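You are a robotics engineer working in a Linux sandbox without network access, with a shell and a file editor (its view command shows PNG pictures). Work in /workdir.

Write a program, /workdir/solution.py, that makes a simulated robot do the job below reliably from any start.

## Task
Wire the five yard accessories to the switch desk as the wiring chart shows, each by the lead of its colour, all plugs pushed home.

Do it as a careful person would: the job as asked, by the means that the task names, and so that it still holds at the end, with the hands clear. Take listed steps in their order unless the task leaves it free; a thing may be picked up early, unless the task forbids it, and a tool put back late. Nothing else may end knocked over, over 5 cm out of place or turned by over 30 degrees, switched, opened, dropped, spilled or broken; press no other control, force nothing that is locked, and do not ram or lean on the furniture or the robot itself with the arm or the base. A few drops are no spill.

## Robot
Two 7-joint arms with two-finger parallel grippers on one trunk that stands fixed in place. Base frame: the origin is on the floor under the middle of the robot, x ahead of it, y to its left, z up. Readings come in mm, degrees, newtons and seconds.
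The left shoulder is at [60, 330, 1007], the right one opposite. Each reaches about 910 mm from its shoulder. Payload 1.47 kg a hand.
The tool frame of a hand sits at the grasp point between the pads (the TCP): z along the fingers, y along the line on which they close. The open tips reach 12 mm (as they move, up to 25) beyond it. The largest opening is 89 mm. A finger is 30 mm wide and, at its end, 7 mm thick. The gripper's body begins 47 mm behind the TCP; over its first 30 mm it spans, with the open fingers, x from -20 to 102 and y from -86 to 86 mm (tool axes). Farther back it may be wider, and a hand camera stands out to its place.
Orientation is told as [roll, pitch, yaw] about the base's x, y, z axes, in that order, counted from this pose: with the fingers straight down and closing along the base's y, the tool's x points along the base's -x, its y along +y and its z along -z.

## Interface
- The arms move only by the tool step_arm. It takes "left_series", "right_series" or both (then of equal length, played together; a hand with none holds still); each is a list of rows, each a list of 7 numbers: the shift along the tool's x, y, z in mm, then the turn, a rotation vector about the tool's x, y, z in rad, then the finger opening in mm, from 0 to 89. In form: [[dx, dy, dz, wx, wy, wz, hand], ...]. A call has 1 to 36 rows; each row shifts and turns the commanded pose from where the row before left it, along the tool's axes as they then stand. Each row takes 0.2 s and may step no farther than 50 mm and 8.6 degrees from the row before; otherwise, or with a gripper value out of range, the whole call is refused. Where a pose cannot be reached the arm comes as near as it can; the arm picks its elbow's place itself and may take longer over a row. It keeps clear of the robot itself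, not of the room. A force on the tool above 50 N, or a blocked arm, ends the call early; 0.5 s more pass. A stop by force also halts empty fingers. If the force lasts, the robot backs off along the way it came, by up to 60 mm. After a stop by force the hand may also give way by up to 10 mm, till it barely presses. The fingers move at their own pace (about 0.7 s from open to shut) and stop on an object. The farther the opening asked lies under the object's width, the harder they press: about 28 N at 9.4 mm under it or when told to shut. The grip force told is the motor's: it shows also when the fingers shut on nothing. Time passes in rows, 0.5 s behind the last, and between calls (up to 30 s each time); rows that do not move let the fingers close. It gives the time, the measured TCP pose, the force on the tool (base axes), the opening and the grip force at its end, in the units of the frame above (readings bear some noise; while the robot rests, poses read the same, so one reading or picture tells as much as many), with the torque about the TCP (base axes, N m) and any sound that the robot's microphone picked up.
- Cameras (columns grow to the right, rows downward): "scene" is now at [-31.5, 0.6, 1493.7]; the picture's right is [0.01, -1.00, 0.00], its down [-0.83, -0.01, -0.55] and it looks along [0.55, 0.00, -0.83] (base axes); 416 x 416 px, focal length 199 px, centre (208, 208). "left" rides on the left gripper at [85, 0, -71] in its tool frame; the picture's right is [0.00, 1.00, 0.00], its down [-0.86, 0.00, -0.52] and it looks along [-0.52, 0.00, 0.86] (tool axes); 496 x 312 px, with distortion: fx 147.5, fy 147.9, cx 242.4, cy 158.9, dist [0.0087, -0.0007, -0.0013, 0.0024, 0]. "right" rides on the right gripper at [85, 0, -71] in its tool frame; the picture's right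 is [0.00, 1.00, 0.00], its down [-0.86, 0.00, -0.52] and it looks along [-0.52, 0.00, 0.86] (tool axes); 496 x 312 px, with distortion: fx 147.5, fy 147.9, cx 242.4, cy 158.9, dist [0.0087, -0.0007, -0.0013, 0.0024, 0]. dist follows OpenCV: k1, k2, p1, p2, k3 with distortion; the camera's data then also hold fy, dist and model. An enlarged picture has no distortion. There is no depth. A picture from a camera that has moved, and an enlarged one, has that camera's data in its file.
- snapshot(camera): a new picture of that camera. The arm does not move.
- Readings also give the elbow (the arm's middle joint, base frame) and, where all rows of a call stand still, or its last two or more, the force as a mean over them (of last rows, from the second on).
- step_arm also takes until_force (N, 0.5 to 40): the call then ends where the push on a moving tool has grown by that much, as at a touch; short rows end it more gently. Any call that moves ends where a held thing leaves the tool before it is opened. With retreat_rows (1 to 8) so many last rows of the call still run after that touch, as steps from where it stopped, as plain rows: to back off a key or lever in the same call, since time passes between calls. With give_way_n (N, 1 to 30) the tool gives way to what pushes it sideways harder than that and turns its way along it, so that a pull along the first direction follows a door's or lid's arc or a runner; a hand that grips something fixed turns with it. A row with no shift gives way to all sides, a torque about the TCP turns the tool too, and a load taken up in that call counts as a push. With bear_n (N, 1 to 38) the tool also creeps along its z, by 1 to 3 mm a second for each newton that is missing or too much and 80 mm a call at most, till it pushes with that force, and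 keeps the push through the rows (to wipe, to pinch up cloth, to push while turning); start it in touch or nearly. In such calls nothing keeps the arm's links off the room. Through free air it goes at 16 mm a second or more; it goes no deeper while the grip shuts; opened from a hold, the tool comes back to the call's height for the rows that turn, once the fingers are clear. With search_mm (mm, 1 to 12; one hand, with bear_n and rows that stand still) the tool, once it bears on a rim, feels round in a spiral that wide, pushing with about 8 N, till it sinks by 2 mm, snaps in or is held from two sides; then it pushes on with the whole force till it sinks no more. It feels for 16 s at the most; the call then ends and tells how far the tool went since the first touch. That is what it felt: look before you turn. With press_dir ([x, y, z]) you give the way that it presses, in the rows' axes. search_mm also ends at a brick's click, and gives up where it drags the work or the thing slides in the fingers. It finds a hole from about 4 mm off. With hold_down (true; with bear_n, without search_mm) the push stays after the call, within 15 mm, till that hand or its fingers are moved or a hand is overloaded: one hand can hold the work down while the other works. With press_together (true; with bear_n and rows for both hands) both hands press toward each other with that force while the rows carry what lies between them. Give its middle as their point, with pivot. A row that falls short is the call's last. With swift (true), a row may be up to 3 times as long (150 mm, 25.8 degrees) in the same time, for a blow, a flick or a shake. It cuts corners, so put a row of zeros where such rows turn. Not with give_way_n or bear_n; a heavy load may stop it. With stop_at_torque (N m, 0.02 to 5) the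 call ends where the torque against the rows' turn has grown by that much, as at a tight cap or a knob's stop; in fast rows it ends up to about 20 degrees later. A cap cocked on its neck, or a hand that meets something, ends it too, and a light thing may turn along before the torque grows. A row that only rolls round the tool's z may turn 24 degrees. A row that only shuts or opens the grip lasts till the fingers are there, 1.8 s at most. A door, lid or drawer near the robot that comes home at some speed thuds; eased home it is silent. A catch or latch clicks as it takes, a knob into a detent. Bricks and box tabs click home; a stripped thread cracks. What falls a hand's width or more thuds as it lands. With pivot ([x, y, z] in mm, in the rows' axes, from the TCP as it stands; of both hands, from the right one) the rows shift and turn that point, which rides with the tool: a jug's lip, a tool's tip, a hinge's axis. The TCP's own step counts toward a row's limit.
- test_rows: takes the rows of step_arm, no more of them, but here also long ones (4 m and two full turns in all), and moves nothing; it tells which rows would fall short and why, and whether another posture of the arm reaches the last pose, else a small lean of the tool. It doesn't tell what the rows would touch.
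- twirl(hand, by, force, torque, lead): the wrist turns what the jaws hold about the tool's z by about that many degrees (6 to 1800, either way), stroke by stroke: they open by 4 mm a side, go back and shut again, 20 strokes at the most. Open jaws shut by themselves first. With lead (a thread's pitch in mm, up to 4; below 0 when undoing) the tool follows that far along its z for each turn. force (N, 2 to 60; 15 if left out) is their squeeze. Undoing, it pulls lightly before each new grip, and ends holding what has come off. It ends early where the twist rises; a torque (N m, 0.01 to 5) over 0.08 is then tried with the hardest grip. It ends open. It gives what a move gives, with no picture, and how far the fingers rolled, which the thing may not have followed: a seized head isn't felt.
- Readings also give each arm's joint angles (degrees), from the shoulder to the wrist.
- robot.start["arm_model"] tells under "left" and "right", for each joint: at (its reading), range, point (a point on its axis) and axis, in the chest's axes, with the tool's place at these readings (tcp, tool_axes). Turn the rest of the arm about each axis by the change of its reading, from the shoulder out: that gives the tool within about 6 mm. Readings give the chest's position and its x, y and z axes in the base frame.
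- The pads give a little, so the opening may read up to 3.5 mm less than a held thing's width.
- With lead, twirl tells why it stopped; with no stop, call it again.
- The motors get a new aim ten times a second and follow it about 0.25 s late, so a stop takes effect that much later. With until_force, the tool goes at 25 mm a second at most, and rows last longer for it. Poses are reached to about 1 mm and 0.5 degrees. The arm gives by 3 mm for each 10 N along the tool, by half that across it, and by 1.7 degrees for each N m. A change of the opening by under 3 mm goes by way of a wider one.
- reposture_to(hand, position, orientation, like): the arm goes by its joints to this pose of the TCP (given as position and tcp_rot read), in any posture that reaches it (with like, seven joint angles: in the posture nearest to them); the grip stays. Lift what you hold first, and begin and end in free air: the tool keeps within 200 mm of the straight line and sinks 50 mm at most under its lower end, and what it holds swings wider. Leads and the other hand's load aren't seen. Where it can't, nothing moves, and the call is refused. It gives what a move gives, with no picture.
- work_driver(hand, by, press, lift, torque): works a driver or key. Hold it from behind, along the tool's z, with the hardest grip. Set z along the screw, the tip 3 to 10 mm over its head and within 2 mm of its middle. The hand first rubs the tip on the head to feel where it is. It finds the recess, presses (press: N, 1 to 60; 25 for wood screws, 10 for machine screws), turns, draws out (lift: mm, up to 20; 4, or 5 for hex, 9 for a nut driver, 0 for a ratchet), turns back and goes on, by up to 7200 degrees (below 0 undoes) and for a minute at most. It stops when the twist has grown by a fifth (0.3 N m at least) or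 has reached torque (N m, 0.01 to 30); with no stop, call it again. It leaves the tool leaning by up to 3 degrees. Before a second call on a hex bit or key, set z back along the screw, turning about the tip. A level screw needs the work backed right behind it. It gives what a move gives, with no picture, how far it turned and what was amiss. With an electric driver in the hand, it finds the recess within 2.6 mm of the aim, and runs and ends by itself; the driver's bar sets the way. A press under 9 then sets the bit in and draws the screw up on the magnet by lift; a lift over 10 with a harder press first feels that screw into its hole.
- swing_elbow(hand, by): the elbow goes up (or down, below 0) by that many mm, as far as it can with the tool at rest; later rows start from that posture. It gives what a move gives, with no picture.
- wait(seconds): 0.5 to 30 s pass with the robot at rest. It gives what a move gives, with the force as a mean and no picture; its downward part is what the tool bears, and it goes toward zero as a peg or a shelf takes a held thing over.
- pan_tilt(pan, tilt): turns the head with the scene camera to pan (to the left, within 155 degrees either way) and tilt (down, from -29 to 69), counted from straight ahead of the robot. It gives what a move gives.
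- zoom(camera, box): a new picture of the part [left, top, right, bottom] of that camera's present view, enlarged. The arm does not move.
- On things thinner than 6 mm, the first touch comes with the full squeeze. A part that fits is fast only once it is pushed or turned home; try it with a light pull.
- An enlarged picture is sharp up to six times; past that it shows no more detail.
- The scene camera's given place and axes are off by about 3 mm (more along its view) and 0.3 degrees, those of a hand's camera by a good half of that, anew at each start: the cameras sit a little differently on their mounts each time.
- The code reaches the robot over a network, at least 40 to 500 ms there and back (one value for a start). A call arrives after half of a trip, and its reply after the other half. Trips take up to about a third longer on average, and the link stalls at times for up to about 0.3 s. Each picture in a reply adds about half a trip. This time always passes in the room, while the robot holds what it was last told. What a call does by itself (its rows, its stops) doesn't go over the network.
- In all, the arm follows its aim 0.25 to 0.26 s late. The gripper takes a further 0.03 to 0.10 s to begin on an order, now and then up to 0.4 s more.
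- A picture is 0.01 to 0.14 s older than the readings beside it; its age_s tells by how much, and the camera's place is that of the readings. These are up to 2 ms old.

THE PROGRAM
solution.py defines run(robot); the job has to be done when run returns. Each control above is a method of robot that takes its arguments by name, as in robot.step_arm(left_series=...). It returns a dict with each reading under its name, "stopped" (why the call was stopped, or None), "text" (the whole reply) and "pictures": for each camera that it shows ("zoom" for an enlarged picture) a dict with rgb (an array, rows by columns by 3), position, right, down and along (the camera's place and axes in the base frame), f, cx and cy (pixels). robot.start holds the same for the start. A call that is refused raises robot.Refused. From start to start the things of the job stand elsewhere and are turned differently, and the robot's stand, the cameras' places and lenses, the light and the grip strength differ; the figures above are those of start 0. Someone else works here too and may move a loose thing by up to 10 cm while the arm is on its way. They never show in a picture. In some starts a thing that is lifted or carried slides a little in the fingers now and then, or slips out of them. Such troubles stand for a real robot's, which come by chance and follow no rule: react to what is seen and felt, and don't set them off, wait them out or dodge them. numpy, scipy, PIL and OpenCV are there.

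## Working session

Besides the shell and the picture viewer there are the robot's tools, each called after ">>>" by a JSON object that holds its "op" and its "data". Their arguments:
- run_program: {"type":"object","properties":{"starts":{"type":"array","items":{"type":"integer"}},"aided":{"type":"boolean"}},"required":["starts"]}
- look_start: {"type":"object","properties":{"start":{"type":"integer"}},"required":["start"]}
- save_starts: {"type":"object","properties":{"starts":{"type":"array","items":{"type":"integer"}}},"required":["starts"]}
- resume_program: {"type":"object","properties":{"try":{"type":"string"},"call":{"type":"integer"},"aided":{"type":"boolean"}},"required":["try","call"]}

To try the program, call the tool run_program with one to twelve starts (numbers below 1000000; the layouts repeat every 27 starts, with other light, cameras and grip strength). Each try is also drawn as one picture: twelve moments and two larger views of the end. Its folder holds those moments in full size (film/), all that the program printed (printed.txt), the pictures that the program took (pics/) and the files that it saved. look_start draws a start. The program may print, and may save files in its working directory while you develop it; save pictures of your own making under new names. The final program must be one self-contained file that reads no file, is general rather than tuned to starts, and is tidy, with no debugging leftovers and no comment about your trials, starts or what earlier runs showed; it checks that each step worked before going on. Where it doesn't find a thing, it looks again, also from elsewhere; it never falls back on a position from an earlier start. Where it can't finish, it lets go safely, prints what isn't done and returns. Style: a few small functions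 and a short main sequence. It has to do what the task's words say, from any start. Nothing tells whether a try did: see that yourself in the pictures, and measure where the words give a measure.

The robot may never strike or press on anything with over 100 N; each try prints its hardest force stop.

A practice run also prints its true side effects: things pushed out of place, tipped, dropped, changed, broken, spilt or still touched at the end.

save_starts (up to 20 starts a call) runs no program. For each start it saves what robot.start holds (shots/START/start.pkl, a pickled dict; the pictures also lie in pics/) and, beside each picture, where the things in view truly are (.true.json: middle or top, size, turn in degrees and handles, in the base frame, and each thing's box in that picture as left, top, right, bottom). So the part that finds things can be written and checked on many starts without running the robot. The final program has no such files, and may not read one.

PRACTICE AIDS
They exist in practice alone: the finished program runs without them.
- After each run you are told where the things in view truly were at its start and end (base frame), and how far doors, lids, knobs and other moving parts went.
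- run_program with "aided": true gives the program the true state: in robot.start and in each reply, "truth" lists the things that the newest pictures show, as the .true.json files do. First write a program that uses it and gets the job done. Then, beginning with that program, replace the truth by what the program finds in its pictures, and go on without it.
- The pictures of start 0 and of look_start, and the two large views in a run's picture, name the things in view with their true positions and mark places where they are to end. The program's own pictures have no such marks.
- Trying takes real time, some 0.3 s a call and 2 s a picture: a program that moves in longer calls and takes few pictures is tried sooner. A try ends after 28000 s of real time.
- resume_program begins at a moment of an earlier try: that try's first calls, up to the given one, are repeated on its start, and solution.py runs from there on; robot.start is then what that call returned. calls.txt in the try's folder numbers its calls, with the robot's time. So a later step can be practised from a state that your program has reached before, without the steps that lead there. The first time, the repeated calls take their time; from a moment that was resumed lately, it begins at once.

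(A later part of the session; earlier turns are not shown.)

```bash
cd /workdir && wc -l src/*.py && cat src/a_base.py src/b_desk.py
```

```text
  221 src/a_base.py
  169 src/b_desk.py
  215 src/c_leads.py
  355 src/d_work.py
  960 total
"""Wire five accessories to the switch desk as the chart on the wall shows.

Lengths are in mm and angles in degrees. Places are in the bench frame: its origin is on the table
under the desk's middle socket, x runs into the sockets, y to the left and z up.
"""
from collections import Counter, namedtuple
from contextlib import suppress
from functools import lru_cache
from itertools import product

import cv2
import numpy as np
from numpy.linalg import inv, norm
from scipy import ndimage
from scipy.optimize import least_squares, linear_sum_assignment
from scipy.spatial.transform import Rotation

X, Y, Z = np.eye(3)
FINGERS_DOWN = np.diag([-1.0, 1.0, -1.0])
HANDS = ("left", "right")

DESK_TOP = (44, 105, 792)       # half depth, half width and rough height over the floor
DESK_HEIGHT = 52
SOCKET_Z = 28
WALL_X = 88
PLUG_HALF, PLUG_RADIUS, BOOT, PIN = 12.5, 6.5, 9, 9.5
CABLE = 375
FINGER_REACH, FINGER_HALF = 25, 15

HUES = {"red": 30, "yellow": 82, "green": 172, "blue": 240}
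COLOURS = (*HUES, "white")

OPEN, HOVER = 22, 70
PLUG_SCORE = (0.8, 1.2)

# Where an arm waits out of the scene camera's way: place, yaw and joint angles, in the robot's frame.
# The right wrist's stop lies in the working range, so that arm has a posture on either side of it.
Posture = namedtuple("Posture", "hand place yaw joints")
POSTURES = (Posture("left", (130, 470, 1090), 45, (17, -82, -22, 137, -25, 120, -136)),
            Posture("right", (640, -400, 1000), -40, (-15, 23, 10, 83, -5, 75, -144)),
            Posture("right", (640, -400, 1000), 75, (-29, 24, 28, 83, -12, 76, 105)))

# The views from which each hand surveys the sockets: y, yaw, tilt and roll.
SURVEY = {"left": ((180, 0, 30, 0), (50, -25, 30, 25), (0, 25, 30, -30)),
          "right": ((-215, -15, 30, 0), (-170, -45, 30, 0), (-150, -30, 22, -25))}

View = namedtuple("View", "rgb pose f centre")
Plug = namedtuple("Plug", "colour place yaw score")
Grip = namedtuple("Grip", "posture hold end")       # the hand's pose in the plug's frame, and that frame at the goal
Seat = namedtuple("Seat", "plug grip")


class Trouble(Exception):
    """A step did not work."""


# ---------------------------------------------------------------- geometry

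def frame(position, rotation=np.eye(3)):
    return np.vstack([np.column_stack([rotation, position]), [0, 0, 0, 1]])


def turned(yaw=0, tilt=0, roll=0):
    """Tilt points the fingers forward; roll leans the wrist to the right."""
    return Rotation.from_euler("ZXY", [yaw, roll, -tilt], degrees=True).as_matrix()


def heading(yaw):
    return turned(yaw)[:, 0]


def shifted(pose, by):
    return frame(by) @ pose


def nudge(six):
    return frame(six[:3], Rotation.from_rotvec(six[3:], degrees=True).as_matrix())


def grid(xs, ys, zs):
    return np.stack(np.meshgrid(xs, ys, zs, indexing="ij"), -1).squeeze().astype(float)


def span(middle, half, step=1.0):
    return middle + np.arange(-half, half + step / 2, step)


def project(view, points):
    local = (points - view.pose[:3, 3]) @ view.pose[:3, :3]
    return view.centre + view.f * local[..., :2] / local[..., 2:]


def sample(view, points):
    """The logarithm of the colours that a view shows at a grid of points."""
    pixels = project(view, points).astype(np.float32)
    rgb = cv2.remap(view.rgb, pixels, None, cv2.INTER_CUBIC, borderMode=cv2.BORDER_REPLICATE)
    return np.log(rgb.astype(np.float32) + 8)


def hue_share(contrast, hue, strong):
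    red, green, blue = np.moveaxis(contrast, -1, 0)
    chroma = ((red - green) / 2 ** 0.5 + 1j * (red + green - 2 * blue) / 6 ** 0.5) * np.exp(-1j * np.radians(hue))
    return np.clip((chroma.real - 1.2 * abs(chroma.imag)) / strong - 0.2, 0, 1).astype(np.float32)


def colour_maps(image, strong=0.35):
    """How much of each lead colour, and of black, an image in mm shows against its prevailing and its local tone."""
    ground = ndimage.median_filter(image[::4, ::4], (11, 11, 1))
    overall, local = image - np.median(ground, (0, 1)), image - cv2.resize(ground, image.shape[1::-1])
    maps = {colour: np.minimum(hue_share(overall, hue, strong), hue_share(local, hue, strong))
            for colour, hue in HUES.items()}
    plain = np.clip(1 - 1.5 * sum(maps.values()), 0, 1)
    light = cv2.morphologyEx(cv2.blur(image.max(-1), (3, 3)), cv2.MORPH_TOPHAT, np.ones((21, 21), np.uint8))
    dark = cv2.morphologyEx(image.max(-1), cv2.MORPH_BLACKHAT, np.ones((13, 13), np.uint8))
    maps["white"] = plain * np.clip(np.maximum(local.mean(-1), np.minimum(light - 0.1, 0.08)) / 0.15, -0.3, 1)
    maps["black"] = plain * np.clip((np.minimum(-local.max(-1), dark + 0.1) - 0.2) / 0.6, 0, 1)
    return maps


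def rows_between(start, end, gap, step, turn):
    """Rows for step_arm that lead straight from one pose to another."""
    shift = (inv(start) @ end)[:3, 3]
    twist = Rotation.from_matrix(start[:3, :3].T @ end[:3, :3]).as_rotvec()
    count = int(max(norm(shift) / step, np.degrees(norm(twist)) / turn)) + 1
    return [[*map(float, Rotation.from_rotvec(-twist * i / count).apply(shift) / count),
             *map(float, twist / count), float(gap)] for i in range(count)]


# ---------------------------------------------------------------- the robot

class Rig:
    """The robot, with its poses and pictures told in the bench frame."""

    def __init__(self, robot):
        self.robot, self.state = robot, robot.start
        self.bench = np.eye(4)
        self.gap = dict.fromkeys(HANDS, 89)
        self.mount_error = dict.fromkeys(HANDS + ("scene",), np.eye(4))
        self.wide = {name: self.view(picture, name) for name, picture in robot.start["pictures"].items()}
        self.mount = {hand: inv(self.pose(hand)) @ self.wide[hand].pose for hand in HANDS}

    def call(self, control, **arguments):
        try:
            self.state = {**self.state, **getattr(self.robot, control)(**arguments)}
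        except self.robot.Refused as refusal:
            raise Trouble(f"{control} was refused: {refusal}") from refusal
        trace_call(self, control, arguments)  # DBG
        return self.state

    def pose(self, hand):
        rotation = Rotation.from_euler("xyz", self.state[hand + "_tcp_rot"], degrees=True).as_matrix()
        return inv(self.bench) @ frame(self.state[hand + "_position"], rotation @ FINGERS_DOWN)

    def opening(self, hand):
        return self.state[hand + "_finger_gap"]

    def rows(self, hand, poses, step, turn=8):
        poses = [self.pose(hand), *poses]
        return [row for a, b in zip(poses, poses[1:]) for row in rows_between(a, b, self.gap[hand], step, turn)]

    def reaches(self, hand, poses):
        reply = self.call("test_rows", **{hand + "_series": self.rows(hand, poses, 200, 45)})
        return "every row is in reach" in reply["text"]

    def feel(self, hand, pose, force, step=2):
        """Creep toward a pose; True if the hand met something on the way."""
        return bool(self.call("step_arm", **{hand + "_series": self.rows(hand, [pose], step)[:36]},
                              until_force=force)["stopped"])

    def move(self, hand, *poses, step=40):
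        rows = self.rows(hand, poses, step)
        for first in range(0, len(rows), 36):
            if self.call("step_arm", **{hand + "_series": rows[first:first + 36]})["stopped"]:
                raise Trouble(f"the {hand} arm was stopped: {self.state['stopped']}")
        if norm(self.pose(hand)[:3, 3] - poses[-1][:3, 3]) > 20:
            raise Trouble(f"the {hand} arm fell short of its aim")

    def settle(self, hand, pose, within):
        """Take up what the arm has stayed short of a pose."""
        for _ in range(5):
            error = pose[:3, 3] - self.pose(hand)[:3, 3]
            if norm(error) > within:
                self.move(hand, shifted(pose, -0.3 * error))

    def grip(self, hand, gap):
        self.gap[hand] = gap
        self.call("step_arm", **{hand + "_series": [[0, 0, 0, 0, 0, 0, gap]] * 2})

    def view(self, picture, camera):
        axes = np.column_stack([picture[name] for name in ("right", "down", "along")])
        pose = inv(self.bench) @ frame(picture["position"], axes) @ self.mount_error[camera]
        return View(np.ascontiguousarray(picture["rgb"]), pose, picture["f"], np.array([picture["cx"], picture["cy"]]))

    def look(self, camera, point, half_width):
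        """An enlarged picture that shows about half_width to either side of the point."""
        wide = self.wide[camera]
        pose = self.pose(camera) @ self.mount[camera] if camera in HANDS else inv(self.bench) @ wide.pose
        size = np.array(wide.rgb.shape[1::-1])
        half = size / 2 * min(1, 2 * wide.f * half_width / (size[0] * (inv(pose) @ [*point, 1])[2]))
        middle = np.clip(project(wide._replace(pose=pose), point), half, size - half)
        box = [int(round(edge)) for edge in (*(middle - half), *(middle + half))]
        return self.view(self.call("zoom", camera=camera, box=box)["pictures"]["zoom"], camera)


def strangeness(rig, posture):
    return abs(np.subtract(posture.joints, rig.state[posture.hand + "_joint angles"])).max()


def nearest_posture(rig, hand):
    return min((posture for posture in POSTURES if posture.hand == hand), key=lambda posture: strangeness(rig, posture))


def park(rig, posture):
    """Take an arm to its waiting place, and there into this posture."""
    now = nearest_posture(rig, posture.hand)
    waiting = inv(rig.bench) @ frame(now.place, turned(now.yaw) @ FINGERS_DOWN)
    if norm(waiting - rig.pose(now.hand)) > 10 and rig.reaches(now.hand, [waiting]):
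        rig.move(now.hand, waiting)
    if strangeness(rig, posture) > 45:
        rig.call("reposture_to", hand=posture.hand, position=list(posture.place), orientation=[0, 0, posture.yaw],
                 like=list(posture.joints))

# ---------------------------------------------------------------- desk, sockets and chart

def find_desk(view):
    """The bench frame, roughly, from the desk's green top; None if that is not in the view."""
    depth, width, height = DESK_TOP
    points = grid(span(500, 500, 4), span(0, 800, 4), height)
    red, green, blue = np.moveaxis(sample(view, points), -1, 0)
    mask = (green - red > np.median(green - red) + 0.13) & (green - blue > np.median(green - blue) - 0.1)
    fits = []
    for yaw in np.arange(-90, 90, 1.5):
        local = abs(grid(span(0, 160, 4), span(0, 160, 4), 0) @ turned(yaw))
        outside = np.maximum(local[..., 0] - depth, local[..., 1] - width)
        inner, rim = np.clip(0.5 - outside / 4, 0, 1), np.clip(1 - abs(outside - 12) / 12, 0, 1)
        score = cv2.filter2D(mask.astype(np.float32), -1, inner / inner.sum() - rim / rim.sum())
        fits.append((score.max(), yaw, np.unravel_index(score.argmax(), score.shape)))
    score, yaw, cell = max(fits)
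    if score < 0.5:
        return None
    yaw += 180 * (heading(yaw) @ points[cell] < 0)
    return frame(points[cell] - depth * heading(yaw) - DESK_HEIGHT * Z, turned(yaw))


def find_rings(view, around):
    """Picture places of the sockets near y = around: the spots on the face with round symmetry."""
    points = grid(0, span(around, 130, 0.25), span(SOCKET_Z, 22, 0.25))
    grey = np.exp(sample(view, points).mean(-1))
    radius = norm(grid(span(0, 6, 0.25), span(0, 6, 0.25), 0), axis=-1)
    bands = [np.clip(1 - abs(radius - middle) / 0.4, 0, 1) for middle in np.arange(2, 5.7, 0.4)]
    disc = sum(bands)
    mean, square = (cv2.filter2D(image, -1, disc / disc.sum()) for image in (grey, grey ** 2))
    round_part = sum((cv2.filter2D(grey, -1, band / band.sum()) - mean) ** 2 * band.sum() for band in bands)
    score = round_part / disc.sum() / (square - mean ** 2 + (0.04 * mean) ** 2)
    pixels = project(view, points[(score == ndimage.maximum_filter(score, 61)) & (score > 0.7)])
    return [pixel for pixel in pixels if min(*pixel, *(view.rgb.shape[1::-1] - pixel)) > 15]


def fit_sockets(sightings):
    """Fit the bench frame and the errors of the hand cameras' mounts to sightings (hand, view, pixel).

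    Gives the frame's correction, the mount errors, the sockets' y and the worst misfit.
    """
    def parts(p):
        return nudge([p[0], 0, p[1], 0, 0, p[2]]), {"left": nudge(p[3:9]), "right": nudge(p[9:15])}

    def on_face(p):
        bench, errors = parts(p)
        for hand, view, pixel in sightings:
            camera = inv(bench) @ view.pose @ errors[hand]
            ray = camera[:3, :3] @ [*(pixel - view.centre) / view.f, 1]
            yield (camera[:3, 3] - ray * camera[0, 3] / ray[0])[1:]

    def misfit(p, which, trust):
        y, z = np.transpose(list(on_face(p)))
        return np.r_[y - ndimage.mean(y, which, which), z - SOCKET_Z, trust * p[3:] / np.tile([2, 2, 2, 0.2, 0.2, 0.2], 2)]

    p = least_squares(misfit, np.zeros(15), args=(np.arange(len(sightings)), 10), loss="soft_l1").x
    y, z = np.transpose(list(on_face(p)))
    in_row = abs(z - SOCKET_Z) < 5
    sightings, y = [sighting for sighting, kept in zip(sightings, in_row) if kept], y[in_row]
    ordered = np.sort(y)
    which = np.searchsorted(ordered[:-1][np.diff(ordered) > 12], y)
    fit = least_squares(misfit, p, args=(which, 0.2), loss="soft_l1", f_scale=0.3)
    y = np.array(list(on_face(fit.x)))[:, 0]
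    return *parts(fit.x), ndimage.median(y, which, np.unique(which)), abs(fit.fun).max()


def label_of(views, y):
    """The number or name printed over a socket, from the view that shows it largest."""
    half_width, half_height = (8, 6.2) if abs(y) < DESK_TOP[1] else (18, 5.3)
    points = grid(0, span(y, half_width, 0.25), span(SOCKET_Z + 16.4, half_height, 0.25))

    def area(view):
        corners = project(view, points[[0, 0, -1, -1], [0, -1, -1, 0]]).astype(np.float32)
        return cv2.contourArea(corners) * (corners.min() > 0 and (corners < view.rgb.shape[1::-1]).all())

    return cv2.GaussianBlur(sample(max(views, key=area), points).mean(-1), (0, 0), 1.3)


def find_bars(view):
    """The left and right end of each coloured line of the chart that the view shows."""
    points = grid(WALL_X, span(0, 500), span(350, 250))
    bars = {}
    maps = colour_maps(sample(view, points))
    for colour in HUES:
        solid = ndimage.binary_opening(maps[colour] > 0.4, np.ones((60, 2)))
        labels, count = ndimage.label(solid)
        for cells in (points[labels == i + 1] for i in range(count)):
            length, thickness = np.ptp(cells[:, 1:], axis=0)
            if 180 < length < 250 and thickness < 25:
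                bars[colour] = [cells.mean(0) + side * length / 2 * Y for side in (1, -1)]
    return bars


def read_chart(view, labels):
    """The two sockets of each colour, left one first; the lead without a coloured line gets those left over."""
    def likeness(middle, half_width, label):
        crops = (grid(WALL_X, span(middle[1], half_width, step), span(middle[2], 18, step))
                 for step in np.arange(0.45, 0.6, 0.02))
        return max(cv2.matchTemplate(sample(view, crop).mean(-1), label, cv2.TM_CCOEFF_NORMED).max() for crop in crops)

    bars = find_bars(view)
    if len(bars) < len(HUES):
        raise Trouble("the chart's lines were not all seen")
    wiring = {colour: [] for colour in COLOURS}
    for end, (offset, half_width) in enumerate(((19 * Y + 7 * Z, 24), (-58 * Y + 7 * Z, 50))):
        sockets = [y for y in labels if (abs(y) > DESK_TOP[1]) == end]
        table = np.array([[likeness(bars[colour][end] + offset, half_width, labels[y]) for y in sockets] for colour in HUES])
        rows, chosen = linear_sum_assignment(-table)
        if table[rows, chosen].min() < 0.6:
            raise Trouble("the chart's words match no label")
        for colour, index in zip(COLOURS, [*chosen, *np.setdiff1d(range(len(sockets)), chosen)]):
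            wiring[colour].append(sockets[index])
    return {colour: sorted(ys, reverse=True) for colour, ys in wiring.items()}


def locate_bench(rig, pans):
    """Set the bench frame roughly from the scene camera, turning the head if the desk is not in sight."""
    rig.bench = np.eye(4)
    for pan in pans:
        rig.call("pan_tilt", pan=pan, tilt=50)
        rig.wide["scene"] = rig.view(rig.call("snapshot", camera="scene")["pictures"]["scene"], "scene")
        bench = find_desk(rig.wide["scene"])
        if bench is not None:
            rig.bench = bench
            return
    raise Trouble("the switch desk was not found")


def survey(rig, distance):
    """Look along the sockets with both hands; refine the bench frame and the cameras. Gives each socket's label."""
    views = []
    for posture in POSTURES[:2]:
        hand = posture.hand
        for y, *angles in SURVEY[hand]:
            target, pose = np.array([0, y, SOCKET_Z + 5]), frame([0, 0, 0], turned(*angles) @ FINGERS_DOWN)
            pose = shifted(pose, target - (pose @ rig.mount[hand] @ [0, 0, distance, 1])[:3])
            if rig.reaches(hand, [pose]):
                rig.move(hand, pose)
                views.append((hand, rig.look(hand, target, 0.54 * distance), y))
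        park(rig, posture)
    sightings = [(hand, view, pixel) for hand, view, y in views for pixel in find_rings(view, y)]
    if len(sightings) < 10:
        raise Trouble("too few sockets were seen")
    correction, errors, ys, misfit = fit_sockets(sightings)
    middle = ys[abs(ys).argmin()]
    correction = correction @ frame(middle * Y)
    log("survey", len(sightings), ys - middle, round(misfit, 2), correction[:3, 3], errors["left"][:3, 3], errors["right"][:3, 3], (rig.bench @ correction)[:3, 3])  # DBG
    if len(ys) != 2 * len(COLOURS) or misfit > 2:
        raise Trouble("the sockets were not all seen")
    rig.bench = rig.bench @ correction
    rig.mount_error.update({hand: rig.mount_error[hand] @ errors[hand] for hand in HANDS})
    views = [view._replace(pose=inv(correction) @ view.pose @ errors[hand]) for hand, view, _ in views]
    return {y: label_of(views, y) for y in ys - middle}


def find_wiring(rig):
    """Find the desk, its sockets and the chart, and read which sockets each colour joins."""
    for distance, pans in ((205, (0, 35, -35)), (240, (15, -15, 50)), (220, (-15, 25, -50))):
        try:
            clear_hands(rig)
            locate_bench(rig, pans)
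            labels = survey(rig, distance)
            bars = find_bars(rig.look("scene", [WALL_X, 0, 300], 450))
            if bars:
                return read_chart(rig.look("scene", np.mean(list(bars.values()), (0, 1)) - 30 * Y, 250), labels)
        except Trouble as trouble:
            print(f"Looking again: {trouble}.")
    raise Trouble("the wiring could not be read")
```

```bash
cd /workdir && cat src/c_leads.py
```

```text
# ---------------------------------------------------------------- plugs and cables

def part_kernel(yaw, slope, back, front, radius):
    """Answers to a round part that lies along yaw and is seen from a slant: its outline less its sides."""
    cells = grid(span(0, 44), span(0, 44), 0)
    local = [(cells - height * slope) @ turned(yaw) for height in (-0.8 * radius, 0, 0.8 * radius)]
    along = np.min([abs(p[..., 0] - (back + front) / 2) - (front - back) / 2 for p in local], 0)
    across = np.min([abs(p[..., 1]) - radius * share for p, share in zip(local, (0.9, 1, 0.9))], 0)
    outside = np.maximum(along, across)
    inner = np.clip(0.5 - outside, 0, 1)
    rim = np.clip(1 - abs(outside - 3) / 3, 0, 1) * (along < (6 if radius == PLUG_RADIUS else 0))
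    return inner / inner.sum() - rim / rim.sum()


def find_plugs(view, points, colours, yaws):
    """The plugs of these colours on a level grid of points, best first."""
    maps = colour_maps(sample(view, points))
    sight = points.mean((0, 1)) - view.pose[:3, 3]
    slope = sight * [1, 1, 0] / -sight[2]
    best = {colour: np.zeros((2, *points.shape[:2])) for colour in colours}
    disc = cv2.getStructuringElement(cv2.MORPH_ELLIPSE, (9, 9))
    solid = {colour: (2 * cv2.morphologyEx(maps[colour], cv2.MORPH_OPEN, disc) + maps[colour]) / 3 for colour in colours}
    for yaw in yaws:
        body = part_kernel(yaw, slope, -PLUG_HALF, PLUG_HALF, PLUG_RADIUS)
        cable = part_kernel(yaw, slope, -40, -PLUG_HALF - BOOT - 2, 2)
        boot = cv2.filter2D(maps["black"], -1, part_kernel(yaw, slope, -PLUG_HALF - BOOT, -PLUG_HALF - 1, 2.8))
        for colour, (top, top_yaw) in best.items():
            score = cv2.filter2D(solid[colour], -1, body) + 0.25 * cv2.filter2D(maps[colour], -1, cable) + 0.6 * boot
            top_yaw[score > top], top[:] = yaw, np.maximum(top, score)
    plugs = [Plug(colour, points[cell], top_yaw[cell], top[cell]) for colour, (top, top_yaw) in best.items()
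             for cell in zip(*np.nonzero((top == ndimage.maximum_filter(top, 21)) & (top > 0.3)))]
    return sorted(plugs, key=lambda plug: -plug.score)


def tail(plug):
    """Where the cable leaves a plug."""
    return plug.place - (PLUG_HALF + BOOT) * heading(plug.yaw)


def value_at(layer, points, places):
    """The values of a map over a level grid of points at some places."""
    cells = np.moveaxis((places - points[0, 0])[..., :2], -1, 0)
    return ndimage.map_coordinates(layer, cells, order=1)


def cable_maps(view, points):
    """The thin lines of each colour on a level grid of points. In glare a white cable shows by its shade alone."""
    image = sample(view, points)
    maps = colour_maps(image, strong=0.14)
    blue = cv2.GaussianBlur(image[..., 2], (0, 0), 0.7)
    light, shade = (cv2.morphologyEx(blue, kind, np.ones((7, 7), np.uint8)) / 0.1
                    for kind in (cv2.MORPH_TOPHAT, cv2.MORPH_BLACKHAT))
    glare = cv2.dilate(blue, np.ones((9, 9), np.uint8)) > np.log(250)
    plain = sum(maps[colour] for colour in HUES) < 0.3
    maps["white"] = np.clip(np.maximum(np.minimum(maps["white"], light), shade * glare * plain), 0, 1)
    return {colour: maps[colour] * (1 - cv2.blur(maps[colour], (15, 15))) for colour in COLOURS}


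def trace_cable(layer, points, first, second, step=5):
    """The course of the cable between two plugs: the smooth line of its length that runs most on the layer."""
    bends = np.radians([-24, -15, -8, -3, 0, 3, 8, 15, 24])
    paths, angles, scores = tail(first)[None, None], np.radians([first.yaw + 180]), np.zeros(1)
    for left in range(CABLE - step, -1, -step):
        parents = np.repeat(np.arange(len(paths)), len(bends))
        bend = np.tile(bends, len(paths))
        angles = angles[parents] + bend
        tips = paths[parents, -1] + step * np.column_stack([np.cos(angles), np.sin(angles), 0 * angles])
        too_far = np.maximum(0, norm(tips - tail(second), axis=1) - left - 15)
        scores = scores[parents] + value_at(layer, points, tips) - 3 * bend ** 2 - 0.05 * too_far
        order = np.argsort(-scores)
        states = np.column_stack([tips[order, :2] / 2, angles[order] * 6]).round()
        keep = order[np.sort(np.unique(states, axis=0, return_index=True)[1])[:600]]
        paths = np.concatenate([paths[parents[keep]], tips[keep, None]], 1)
        angles, scores = angles[keep], scores[keep]
    return paths[0]


def seated_plug(colour, y):
    return Plug(colour, np.array([-PLUG_HALF, y, SOCKET_Z]), 0, 0)


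def loose_plugs(view, points, colours, yaws, seated):
    """The plugs on the table in a view, without the seated ones that are seen against it."""
    eye = view.pose[:3, 3]

    def covers(other, plug):
        sight = (plug.place - eye) / norm(plug.place - eye)
        return other.colour == plug.colour and norm(np.cross(sight, other.place - eye)) < 8

    return [plug for plug in find_plugs(view, points, colours, yaws)
            if plug.place[0] < -4 and not any(covers(seat.plug, plug) for seat in seated.values())]


def scene_views(rig):
    return [(rig.look("scene", [-140, y, 0], 260), y, 200) for y in (90, -290)]


def hand_views(rig):
    """Views of the table from over it, for plugs that the scene camera misses."""
    views = []
    for posture, ys in zip(POSTURES, ((170, 10), (-150, -330))):
        park(rig, posture)
        for y in ys:
            pose = frame([-150, y, 210], turned(-45 if posture.hand == "right" else 0) @ FINGERS_DOWN)
            if rig.reaches(posture.hand, [pose]):
                rig.move(posture.hand, pose)
                views.append((rig.look(posture.hand, [-140, y, 0], 300), y, 120))
        park(rig, posture)
    return views


def list_moves(views, wiring, seated):
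    """The loose plugs that the views (view, y, half width) show, each with the y of the socket that it belongs in."""
    free = {colour: [y for y in ys if y not in seated] for colour, ys in wiring.items()}
    colours = [colour for colour in COLOURS if free[colour]]
    found = [plug for view, y, half in views
             for plug in loose_plugs(view, grid(span(-150, 180), span(y, half + 30), PLUG_RADIUS), colours,
                                     range(-180, 180, 10), seated)
             if abs(plug.place[1] - y) < half and plug.score > PLUG_SCORE[plug.colour == "white"]]
    moves = []
    for colour in colours:
        plugs = []
        for plug in sorted(found, key=lambda plug: -plug.score):
            if plug.colour == colour and all(norm(plug.place - other.place) > 12 for other in plugs):
                plugs.append(plug)
        plugs = plugs[:len(free[colour])]
        leftward = np.cross(Z, sum((heading(plug.yaw) for plug in plugs), X / 2))
        plugs.sort(key=lambda plug: -plug.place @ leftward)
        if len(plugs) == 1:
            free[colour].sort(key=lambda y: abs(y - plugs[0].place[1]))
        moves += zip(plugs, free[colour])
    return moves


def scan_table(rig, wiring, seated):
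    """The moves still to make, from the scene camera and, if plugs are missing there, from the hands' as well."""
    views = scene_views(rig)
    moves = list_moves(views, wiring, seated)
    check_scan(rig, views, moves)  # DBG
    if len(moves) + len(seated) < 2 * len(wiring):
        views += hand_views(rig)
        moves = list_moves(views, wiring, seated)
        check_scan(rig, views[2:], moves)  # DBG
    return moves


def sight_plug(rig, hand, plug, seated):
    """The plug as the hand's camera sees it near the place where it is expected, or None."""
    view = rig.look(hand, plug.place, 110)
    points = grid(span(plug.place[0], 70), span(plug.place[1], 70), plug.place[2])
    found = loose_plugs(view, points, [plug.colour], span(plug.yaw, 30, 3), seated)
    dump_sight(rig, view, plug, found)  # DBG
    return next((seen for seen in found if norm(seen.place - plug.place) < 22 and seen.score > 0.5), None)


# ---------------------------------------------------------------- the order of the work

def likely_course(first, second):
    """Points in the table's plane along two plugs and the bow that their cable will about take."""
    t = np.linspace(0, 1, 60)[:, None]
    for bow in range(300, 0, -10):
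        a, d = tail(first), tail(second)
        b, c = a - bow * heading(first.yaw), d - bow * heading(second.yaw)
        course = ((1 - t) ** 3 * a + 3 * t * (1 - t) * ((1 - t) * b + t * c) + t ** 3 * d)[:, :2]
        if norm(np.diff(course, axis=0), axis=1).sum() < CABLE:
            break
    return np.vstack([first.place[:2], course, second.place[:2]]).astype(np.float32)


def next_move(moves, wiring, misses):
    """The first move of the order in which cables already wired cover the loose plugs least."""
    loose = {y: plug for plug, y in moves}

    @lru_cache(None)
    def course(colour, still_loose):
        return likely_course(*(loose[y] if y in still_loose else seated_plug(colour, y) for y in wiring[colour]))

    def cost(y, left):
        plug, total = loose[y], 8 * misses[y] * (len(left) == len(loose))
        spot = (plug.place - 6 * heading(plug.yaw))[:2]
        for colour, ys in wiring.items():
            open_ends = left.intersection(ys)
            if len(open_ends) == 2:
                if colour == plug.colour:
                    other, = open_ends - {y}
                    crossing = np.sign(y - other) * (loose[other].place[1] - y) > -20
                    total += abs(plug.place[1] - y) / 100 + 3 * crossing
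                continue
            cable = course(colour, open_ends)
            if colour == plug.colour:
                cable = cable[30:] if y == ys[0] else cable[:-30]
            else:
                total += 3 * (cv2.pointPolygonTest(cable, tuple(spot), False) > 0) + 0.5 * len(open_ends)
            total += 10 * np.clip((34 - norm(cable - spot, axis=1).min()) / 16, 0, 1)
        return total

    @lru_cache(None)
    def best(left):
        return min(((cost(y, left) + best(left - {y})[0] - 1e-5 * y * len(left), y) for y in left), default=(0, None))

    y = best(frozenset(loose))[1]
    log("plan", round(best(frozenset(loose))[0], 1), loose[y].colour, loose[y].place, loose[y].yaw, "->", round(y))  # DBG
    return loose[y], y


def lead_in_the_way(moves, wiring):
    """The plugs of a loose lead that lies left of both its sockets, where other leads will be wired over it."""
    for colour, ys in wiring.items():
        plugs = [plug for plug, _ in moves if plug.colour == colour]
        others = [y for plug, y in moves if plug.colour != colour]
        if len(plugs) == 2 and min(plug.place[1] for plug in plugs) > ys[0] + 40 and max(others, default=-1e3) > ys[0]:
            return plugs
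    return None
```

```bash
cd /workdir && cat src/d_work.py; cat dev/build.sh; cat dev/dbg.py; cat dev/brief.sh
```

```text
# ---------------------------------------------------------------- handling

def plug_frame(plug):
    return frame(plug.place, turned(plug.yaw))


def rolled(angle):
    return nudge([0, 0, 0, angle, 0, 0])


def hold_for(tilt):
    """The hand's pose in a plug's frame: the plug's nose stands out, and the fingertips pass over cables."""
    cos, sin = np.cos(np.radians(tilt)), np.sin(np.radians(tilt))
    tip_height = max(5, FINGER_HALF * sin + 1)
    place = [7 - FINGER_HALF * cos - FINGER_REACH * sin, 0, tip_height + FINGER_REACH * cos - PLUG_RADIUS]
    return frame(place, turned(0, tilt) @ FINGERS_DOWN)


def above(pose):
    """A pose from which the hand can travel without meeting the accessories."""
    return shifted(pose, [-40, 0, 150])


def lifted(pose):
    return shifted(pose, [-12, 0, 45])


def before(pose):
    return shifted(pose, [-45, 0, 25])


def choose_grip(rig, plug, goal, turn):
    """A grip with which the whole move is in reach, with the hand turned so on the plug; None if there is none."""
    def strain(posture):
        shoulder = inv(rig.bench) @ [60, 330 if posture.hand == "left" else -330, 1007, 1]
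        return max(norm(end.place - shoulder[:3]) for end in (plug, goal)) + strangeness(rig, posture) / 100

    for roll, posture, tilt in product((0, -15, -30) if goal.place[2] == SOCKET_Z else (0,), sorted(POSTURES, key=strain), (8, 14, 20)):
        park(rig, posture)
        grip = Grip(posture, rolled(0.4 * roll) @ frame(0 * Z, turned(turn)) @ hold_for(tilt), plug_frame(goal) @ rolled(0.6 * roll))
        start, end = plug_frame(plug) @ grip.hold, grip.end @ grip.hold
        hovers = [plug_frame(plug) @ frame([5, side, HOVER], turned(side)) @ grip.hold for side in (-8, 8)]
        if rig.reaches(posture.hand, [above(start), *hovers, start, lifted(start), before(end), shifted(end, 12 * X),
                                      shifted(end, [5, 0, HOVER]), above(end)]):
            log("grip", posture.hand, posture.joints[6], "tilt", tilt, "roll", roll, "turn", turn, goal.place, goal.yaw)  # DBG
            return grip
    return None


def check_hold(rig, hand, thing):
    least, most = {"plug": (11, 15), "cable": (1, 4.6)}[thing]
    if not least < rig.opening(hand) < most:
        raise Trouble(f"no single {thing} is between the fingers")


def close_on_plug(rig, hand, pose):
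    """Bring the open fingers down on both sides of a plug, and shut them."""
    rig.move(hand, shifted(pose, 35 * Z), step=20)
    for height in (11, 0):
        if not rig.feel(hand, shifted(pose, height * Z), 5, step=4):
            rig.settle(hand, shifted(pose, height * Z), 1.2)
        elif rig.pose(hand)[2, 3] > pose[2, 3] + 3:
            raise Trouble("the fingers did not get down beside the plug")
    rig.grip(hand, 0)
    check_hold(rig, hand, "plug")


def pick_plug(rig, hand, plug, hold, seated):
    """Find the plug with the hand's camera and take it. Gives the hold as it has come out."""
    rig.gap[hand] = OPEN
    rig.move(hand, above(plug_frame(plug) @ hold))
    for _ in range(3):
        rig.move(hand, shifted(plug_frame(plug) @ hold, HOVER * Z))
        guess, plug = plug, sight_plug(rig, hand, plug, seated)
        if plug is None:
            raise Trouble(f"the {guess.colour} plug is no longer where it was seen")
        if norm(plug.place - guess.place) < 10 and abs(plug.yaw - guess.yaw) < 13:
            break
    target = plug_frame(plug) @ hold
    close_on_plug(rig, hand, target)
    note_hold(rig, hand, plug, inv(target) @ rig.pose(hand))  # DBG
    return hold @ frame((inv(target) @ rig.pose(hand))[:3, 3] * [1, 0, 1])


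def push(rig, hand):
    """Push along the socket till it resists; True if the plug was heard to snap in."""
    rig.feel(hand, shifted(rig.pose(hand), 25 * X), 17)
    log("  push", rig.pose(hand)[:3, 3], "snap" in rig.state["text"])  # DBG
    return "snap" in rig.state["text"]


def feel_for_hole(rig, hand):
    rig.call("step_arm", **{hand + "_series": [[0] * 7] * 3}, bear_n=16, search_mm=6, press_dir=rig.pose(hand)[0, :3].tolist())
    log("  search", rig.pose(hand)[:3, 3], rig.state["text"].split("\n")[-1][:200])  # DBG
    return "snap" in rig.state["text"]


def grip_anew(rig, hand, home):
    """Let a plug that has jammed part of the way in lie straight in its socket, and push it on from a square grip."""
    if rig.pose(hand)[0, 3] < home[0, 3] - PIN / 2:
        return False
    rig.grip(hand, OPEN)
    rig.move(hand, shifted(home, -4 * X), step=5)
    rig.settle(hand, shifted(home, -4 * X), 1)
    rig.grip(hand, 0)
    log("  regrip", rig.opening(hand))  # DBG
    check_hold(rig, hand, "plug")
    return push(rig, hand)


def push_home(rig, hand, aim, home):
    """Push the held plug into its socket till it snaps in, and then once more."""
    rig.move(hand, shifted(aim, -17 * X), step=15)
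    rig.settle(hand, shifted(aim, -14 * X), 0.9)
    check_hold(rig, hand, "plug")
    note_pre(rig, hand, aim)  # DBG
    if not (push(rig, hand) or push(rig, hand) or feel_for_hole(rig, hand) or push(rig, hand) or grip_anew(rig, hand, home)):
        raise Trouble("the plug did not snap in")
    push(rig, hand)


def release(rig, hand):
    """Open the fingers and draw them off along their own line."""
    rig.grip(hand, OPEN)
    rig.move(hand, rig.pose(hand) @ frame(-45 * Z), step=15)


def lay_down(rig, hand, pose):
    """Lower what the hand holds onto the table and let go."""
    rig.move(hand, shifted(pose, 25 * Z), step=20)
    rig.feel(hand, pose, 3, step=3)
    release(rig, hand)


def standing_out(rig, seat):
    """How far a plug stands out of its socket, as the hand sees it from above; infinite if it is not there."""
    hand = seat.grip.posture.hand
    rig.move(hand, shifted(seat.grip.end @ seat.grip.hold, HOVER * Z))
    seen = sight_plug(rig, hand, seat.plug, {})
    out, aside, _ = seat.plug.place - seen.place if seen else np.full(3, np.inf)
    return out if abs(aside) < 6 and out < PIN + 4 else np.inf


def is_home(rig, seat):
    """Look whether a plug is in its socket, and push it home if it stands out."""
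    hand, out = seat.grip.posture.hand, standing_out(rig, seat)
    if 0.5 < out < np.inf:
        log("  OUT", out, seat.plug.place)  # DBG
        close_on_plug(rig, hand, shifted(seat.grip.end @ seat.grip.hold, -out * X))
        push(rig, hand)
        push(rig, hand)
        release(rig, hand)
        out = standing_out(rig, seat)
    return out < 2.5


def stopovers(plug, y):
    """Ways to bring a plug that no grip can take to its socket nearer and straighter: (place, turn of the hand on it)."""
    place = np.array([-120, (plug.place[1] + y) / 2, PLUG_RADIUS])
    for yaw, turn in product((np.clip(plug.yaw, -20, 20), plug.yaw - np.clip(plug.yaw, -60, 60)), (0, 180)):
        yield plug._replace(place=place, yaw=yaw), turn


def wire_plug(rig, plug, y, seated):
    """Take a loose plug to its socket and push it home, or else to a place from where that can be done."""
    socket = seated_plug(plug.colour, y)
    for goal, turn in [(socket, 0), *stopovers(plug, y)]:
        grip = choose_grip(rig, plug, goal, turn)
        if grip:
            break
    else:
        raise Trouble(f"the {plug.colour} plug is out of reach")
    hand = grip.posture.hand
    aim = grip.end @ pick_plug(rig, hand, plug, grip.hold, seated)
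    rig.move(hand, lifted(rig.pose(hand)), before(aim), step=20)
    if goal is not socket:
        lay_down(rig, hand, aim)
        return
    push_home(rig, hand, aim, grip.end @ grip.hold)
    release(rig, hand)
    seated[y] = Seat(socket, grip)
    if not is_home(rig, seated[y]):
        del seated[y]
        raise Trouble(f"the {plug.colour} plug did not stay in its socket")


def pinch_cable(rig, hand, colour, piece, pose):
    """Find a piece of cable with the hand's camera and take it by its middle, where the pose has the fingers."""
    rig.gap[hand] = OPEN
    rig.move(hand, shifted(pose, 110 * Z))
    middle = piece[len(piece) // 2]
    points = grid(span(middle[0], 90), span(middle[1], 90), 2)
    view = rig.look(hand, middle, 130)
    shifts = grid(span(0, 16), span(0, 16), 0).reshape(-1, 1, 3)
    match = value_at(cable_maps(view, points)[colour], points, piece + shifts).mean(1)
    log("  bend", match.max().round(2), shifts[match.argmax(), 0]); dump(num("bend"), view, piece=piece)  # DBG
    if match.max() < 0.25:
        raise Trouble(f"the {colour} cable is no longer where it was seen")
    pose = shifted(pose, shifts[match.argmax(), 0])
    rig.move(hand, shifted(pose, 18 * Z), step=25)
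    rig.settle(hand, shifted(pose, 18 * Z), 1.5)
    rig.feel(hand, shifted(pose, -5 * Z), 3, step=3)
    rig.grip(hand, 0)
    log("  pinch", rig.pose(hand)[:3, 3], rig.opening(hand))  # DBG
    check_hold(rig, hand, "cable")


def trace_leads(rig, moves):
    """The course of each cable that has both plugs loose."""
    points = grid(span(-180, 200), span(-50, 380), 2)
    maps = cable_maps(rig.look("scene", [-150, -50, 0], 400), points)
    pairs = {colour: [plug for plug, _ in moves if plug.colour == colour] for colour in COLOURS}
    return {colour: trace_cable(maps[colour], points, *pair) * [1, 1, 0] for colour, pair in pairs.items() if len(pair) == 2}


def pinch_pose(course, index):
    run = course[index + 2] - course[index - 2]
    yaw = np.degrees(np.arctan2(run[1], run[0])) % 180 - 180
    return frame(course[index - 3:index + 4].mean(0) + FINGER_REACH * Z, turned(yaw) @ FINGERS_DOWN)


def freest_spot(course, others, liking):
    """The index near the one liked at which the fingers can take a cable without meeting the others."""
    def cost(index):
        pose = pinch_pose(course, index)
        local = abs((others - pose[:3, 3]) @ pose[:3, :3])
        room = np.maximum(local[:, 0] - FINGER_HALF, local[:, 1] - OPEN / 2 - 7).min(initial=99)
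        return 5 * max(0, 5 - room) + abs(index - liking)

    return min(range(len(course) // 2 - 11, len(course) // 2 + 12), key=cost)


def laying_path(landing, yaw, tilt, hanging):
    """Poses that set the hanging plugs down at the landing and draw the cable out behind them."""
    def pose(back, height, share):
        return frame(landing - back * heading(yaw) + height * Z, turned(yaw - 90, share * tilt) @ FINGERS_DOWN) @ frame(-FINGER_REACH * Z)

    return [pose(0, hanging + 30, 1), *(pose(0.85 * hanging * np.sin(a), 0.9 * hanging * np.cos(a) + 12, 0.5 + 0.5 * np.cos(a))
                                        for a in np.radians(range(15, 91, 15)))]


def set_aside(rig, plugs, moves, misses):
    """Carry a whole lead by the bend of its cable to the free table right of the others."""
    hand, colour = "right", plugs[0].colour
    park(rig, POSTURES[1])
    courses = trace_leads(rig, moves)
    course = courses.pop(colour)
    others = np.vstack([np.empty((0, 3)), *courses.values()])
    index = freest_spot(course, others, len(course) // 2 + (0, 6, -6, 11)[misses % 4])
    hanging = 5 * max(index, len(course) - 1 - index) + PLUG_HALF
    grasp, toward = pinch_pose(course, index), np.mean([plug.place for plug in plugs], 0) * [1, 1, 0] - course[index]
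    way_in = frame([-170, -100, 200], turned(-70) @ FINGERS_DOWN)
    way_up = [shifted(grasp, 0.1 * toward + 100 * Z), shifted(grasp, 0.4 * toward + (hanging + 30) * Z)]
    clear_y = others[others[:, 0] > -190, 1].min(initial=-270)
    for margin, tilt, (x, yaw) in product((60, 35, 10), (15, 30, 45), ((-125, 45), (-160, 55))):
        landing = np.array([x, clear_y - margin, 0])
        way_down = laying_path(landing, yaw, tilt, hanging)
        regrasp = frame(landing + 100 * Z, turned(-45, 8) @ FINGERS_DOWN)
        if rig.reaches(hand, [way_in, grasp, *way_up, *way_down, regrasp]):
            break
    else:
        raise Trouble(f"there is no place for the {colour} lead within reach")
    log("aside", index - len(course) // 2, course[index], ypr(grasp), "to", x, clear_y - margin, yaw, tilt)  # DBG
    rig.move(hand, way_in)
    pinch_cable(rig, hand, colour, course[index - 9:index + 10], grasp)
    rig.move(hand, *way_up, step=15)
    rig.move(hand, way_down[0], step=15)
    rig.call("wait", seconds=1)
    check_hold(rig, hand, "cable")
    film(rig, "hang")  # DBG
    rig.move(hand, *way_down[1:], step=10)
    release(rig, hand)


def put_down(rig, hand):
    """Lower what the hand still holds onto the open table."""
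    pose = rig.pose(hand)
    if rig.opening(hand) > 1 and pose[2, 3] > FINGER_REACH + 12:
        place = np.clip(pose[:3, 3], [-240, -450, 0], [-80, 200, 500])
        rig.move(hand, frame(place, pose[:3, :3]), step=10)
        lay_down(rig, hand, frame([*place[:2], FINGER_REACH + 5], pose[:3, :3]))


def clear_hands(rig):
    """Let go of whatever is still held, and take both arms to their waiting places."""
    for hand in HANDS:
        with suppress(Trouble):
            if rig.gap[hand] == 0:
                put_down(rig, hand)
        with suppress(Trouble):
            if rig.gap[hand] == 0:
                release(rig, hand)
            if rig.pose(hand)[2, 3] < 190:
                rig.move(hand, shifted(rig.pose(hand), [-40, 0, 200 - rig.pose(hand)[2, 3]]))
        park(rig, nearest_posture(rig, hand))


# ---------------------------------------------------------------- the job

def wire_loose_plugs(rig, wiring, seated):
    """Seat one plug after another, looking at the table anew before each."""
    misses = Counter()
    for _ in range(22):
        moves = scan_table(rig, wiring, seated) if len(seated) < 2 * len(wiring) else []
        if not moves:
            return
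        lead = lead_in_the_way(moves, wiring) if misses["aside"] < 4 else None
        plug, y = (None, "aside") if lead else next_move(moves, wiring, misses)
        try:
            if lead:
                set_aside(rig, lead, moves, misses["aside"])
            else:
                wire_plug(rig, plug, y, seated)
        except Trouble as trouble:
            print(f"Trying again: {trouble}.")
            log("TROUBLE", trouble)  # DBG
            misses[y] += 1
            if sum(misses.values()) > 4: clear_hands(rig); return  # DBG
        clear_hands(rig)


def inspect(rig, seated):
    """Look at every seated plug again, and strike off those that have come out."""
    for posture in POSTURES:
        ys = sorted(y for y, seat in seated.items() if seat.grip.posture == posture)
        if ys:
            park(rig, posture)
            rig.move(posture.hand, above(seated[ys[0]].grip.end @ seated[ys[0]].grip.hold))
        for y in ys:
            if not is_home(rig, seated[y]):
                log("  GONE", y)  # DBG
                del seated[y]
        clear_hands(rig)


def run(robot):
    rig, wiring, seated = Rig(robot), {}, {}
    try:
        wiring = find_wiring(rig)
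        for _ in range(3):
            wire_loose_plugs(rig, wiring, seated)
            log("inspect")  # DBG
            inspect(rig, seated)
            if len(seated) == 2 * len(wiring):
                break
            break  # DBG
    except Trouble as trouble:
        print(f"Stopped: {trouble}.")
        log("STOPPED", trouble)  # DBG
        with suppress(Trouble):
            clear_hands(rig)
    undone = [colour for colour in COLOURS if not wiring or any(y not in seated for y in wiring[colour])]
    print(f"Not wired: {', '.join(undone)}." if undone else "All five leads are wired and pushed home.")
    final(rig, wiring, seated)  # DBG
cd /workdir
if [ "$1" = final ]; then cat src/a_base.py src/b_desk.py src/c_leads.py src/d_work.py | grep -v '# DBG' > solution.py
else cat src/a_base.py src/b_desk.py src/c_leads.py src/d_work.py dev/dbg.py > solution.py; fi
python3 -m pyflakes solution.py 2>/dev/null | head; python3 -c "import ast;ast.parse(open('solution.py').read())"; wc -l solution.py

import pickle, glob
np.set_printoptions(suppress=True,precision=1,linewidth=200)
def log(*a): print(*a,file=open('log.txt','a'))
def dump(name,view,**extra):
    pickle.dump(dict(view._asdict(),**extra),open(name+'.pkl','wb'))
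def ypr(T):
    y,r,t=Rotation.from_matrix(T[:3,:3]@FINGERS_DOWN).as_euler('ZXY',degrees=True); return np.array([y,-t,r])
CALLS=[0]
def trace_call(rig,control,args):
    CALLS[0]+=1; s=rig.state
    h=next((h for h in HANDS if h+'_series' in args or args.get('hand')==h),None)
    if h is None or control=='test_rows': return
    extra=[l for l in s['text'].split('\n') if not l.startswith(('left_','right_','chest','head','t:')) and 'joints allow' not in l]
    el=(inv(rig.bench)@[*s[h+'_elbow'],1])[:3]
    print(CALLS[0],round(s['t'],1),control,h,rig.pose(h)[:3,3],ypr(rig.pose(h)),'F',rig.bench[:3,:3].T@s[h+'_ft_force'],'gap',s[h+'_finger_gap'],'J',np.round(s[h+'_joint angles']),'el',el.round(),s['stopped'],extra,file=open('moves.txt','a'))
    if any(w in s['text'] for w in('pop','thud','click')): log('  HEARD',round(s['t']),extra)
def true_plugs(rig):
    T=rig.state.get('truth')
    if not T: return []
    T=T['things'] if isinstance(T,dict) else T; yb=np.degrees(np.arctan2(rig.bench[1,0],rig.bench[0,0]))
    return [(t['name'].split()[0],(inv(rig.bench)@[*t['centre'],1])[:3],(t['yaw']-yb)%180-90,t.get('tilt',90)) for t in T if t['name'].endswith('plug')]
def nearest(rig,colour,place):
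    return min((t for t in true_plugs(rig) if t[0]==colour),key=lambda t:norm(t[1]-place),default=None)
def num(p): return f"{p}{len(glob.glob(p+'*.pkl')):02}"
def dump_scan(rig,view,y): dump(num('scan'),view,y=y,truth=true_plugs(rig),t=rig.state['t'])
def check_scan(rig,views,moves):
    o=[]; n=num('scan')
    for v,y,_ in views: dump_scan(rig,v,y)
    for p,y in moves:
        t=nearest(rig,p.colour,p.place); e=''
        if t and (norm(t[1]-p.place)>14 or abs((p.yaw-t[2]+90)%180-90)>15): e=f' BAD{t[1:]}'
        o.append(f"{p.colour[0]}({p.place[0]:.0f},{p.place[1]:.0f},{p.yaw:.0f}|{p.score:.1f}){e}")
    log(f"{n} t={rig.state['t']:.0f}",' '.join(o))
def dump_sight(rig,view,plug,found):
    n=num('sight'); dump(n,view,plug=tuple(plug),truth=true_plugs(rig)); t=nearest(rig,plug.colour,plug.place)
    f=[p for p in found if norm(p.place-plug.place)<22][:1]
    log(' ',n,*[f"off {p.place-plug.place} {p.yaw-plug.yaw:.0f} score {p.score:.2f}"+(f" err {p.place-t[1]} {(p.yaw-t[2]+90)%180-90:.0f} tilt {t[3]}" if t else '') for p in f])
def note_hold(rig,hand,plug,hold): log('  hold',hold[:3,3],rig.opening(hand))
def note_pre(rig,hand,home):
    T=rig.pose(hand); v=rig.look(hand,(T@[-12,0,22,1])[:3],45); ts=[t for t in true_plugs(rig)]
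    t=min(ts,key=lambda t:norm(t[1]-(T@[-10,0,22,1])[:3]),default=None); n=num('pre'); dump(n,v,tcp=T,home=home,truth=t)
    log(' ',n,T[:3,3]-home[:3,3],ypr(T),t)
def film(rig,name): dump(num(name),rig.look('scene',[-140,-50,60],420))
def final(rig,wiring,seated):
    film(rig,'end'); ts=true_plugs(rig); bad=[]
    for c,ys in wiring.items():
        for y in ys:
            if not any(t[0]==c and norm(t[1]-[-12.5,y,28])<2.6 for t in ts): bad.append((c,round(y),nearest(rig,c,np.array([-12.5,y,28]))))
    log('RESULT t',round(rig.state['t']),'seated',len(seated),'bad',bad if ts else '?')
# brief.sh run-prefix : condensed logs
cd /workdir
for r in runs/$1*; do echo "== $r"; python3 - $r <<'P'
import sys,re
o=[]; l=''; outs=[]
for l2 in open(sys.argv[1]+'/log.txt'):
    prev,l=l,l2.rstrip()
    if l.startswith('survey'):
        m=re.match(r'survey (\d+) \[(.*?)\] (\S+) .*\[(.*?)\]$',l); o.append(f'survey {m[1]} n={len(m[2].split())} fit {m[3]} [{m[4]}]')
    elif l.startswith('scan'):
        sc=l.split()[0]
        if 'BAD' in l: o.append(l[:260])
    elif l.startswith('plan'):
        m=re.match(r'plan (\S+) (\w+) \[\s*(\S+)\s+(\S+).*\] (\S+) -> (\S+)',l); o.append(f'{sc} c{m[1]} {m[2]}({m[3][:-1]},{m[4][:-1]},{float(m[5]):.0f})->{m[6]}')
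    elif l.startswith('grip'): w=l.split(); o[-1]+=f' {w[1][0].upper()}{"+" if int(w[2])>0 else ""} t{w[4]}'+(f' r{w[6]}' if w[6]!='0' else '')+('' if '28. ]' in l else ' STOPOVER '+' '.join(w[7:]))
    elif l.startswith('  sight'):
        m=re.search(r'score (\S+)',l)
        if m and o[-1].startswith('inspect'): o[-1]+=' '+l.split('[')[1].split()[0]
        if not m or float(m[1])<0.8: o[-1]+=' |'+l.split()[0]+(' '+m[1] if m else ' none')
    elif l.startswith('  push'):
        if prev.startswith('  pre') and 'True' in l or prev.startswith('  push') and 'True' in prev: pass
        else: o[-1]+=' |push '+l.split('[')[1].split()[0]+' '+l.split()[-1]
    elif l.startswith(('  pre','  hold')): pass
    elif l.startswith('aside'): o.append(re.sub(r'(\.\d)\d+',r'\1',l))
    elif l.startswith(('  bend','  pinch','TROUBLE','  ')): o[-1]+=' |'+l.strip()[:150]
    else: o.append(l[:260])
print('\n'.join(o))
P
done
```

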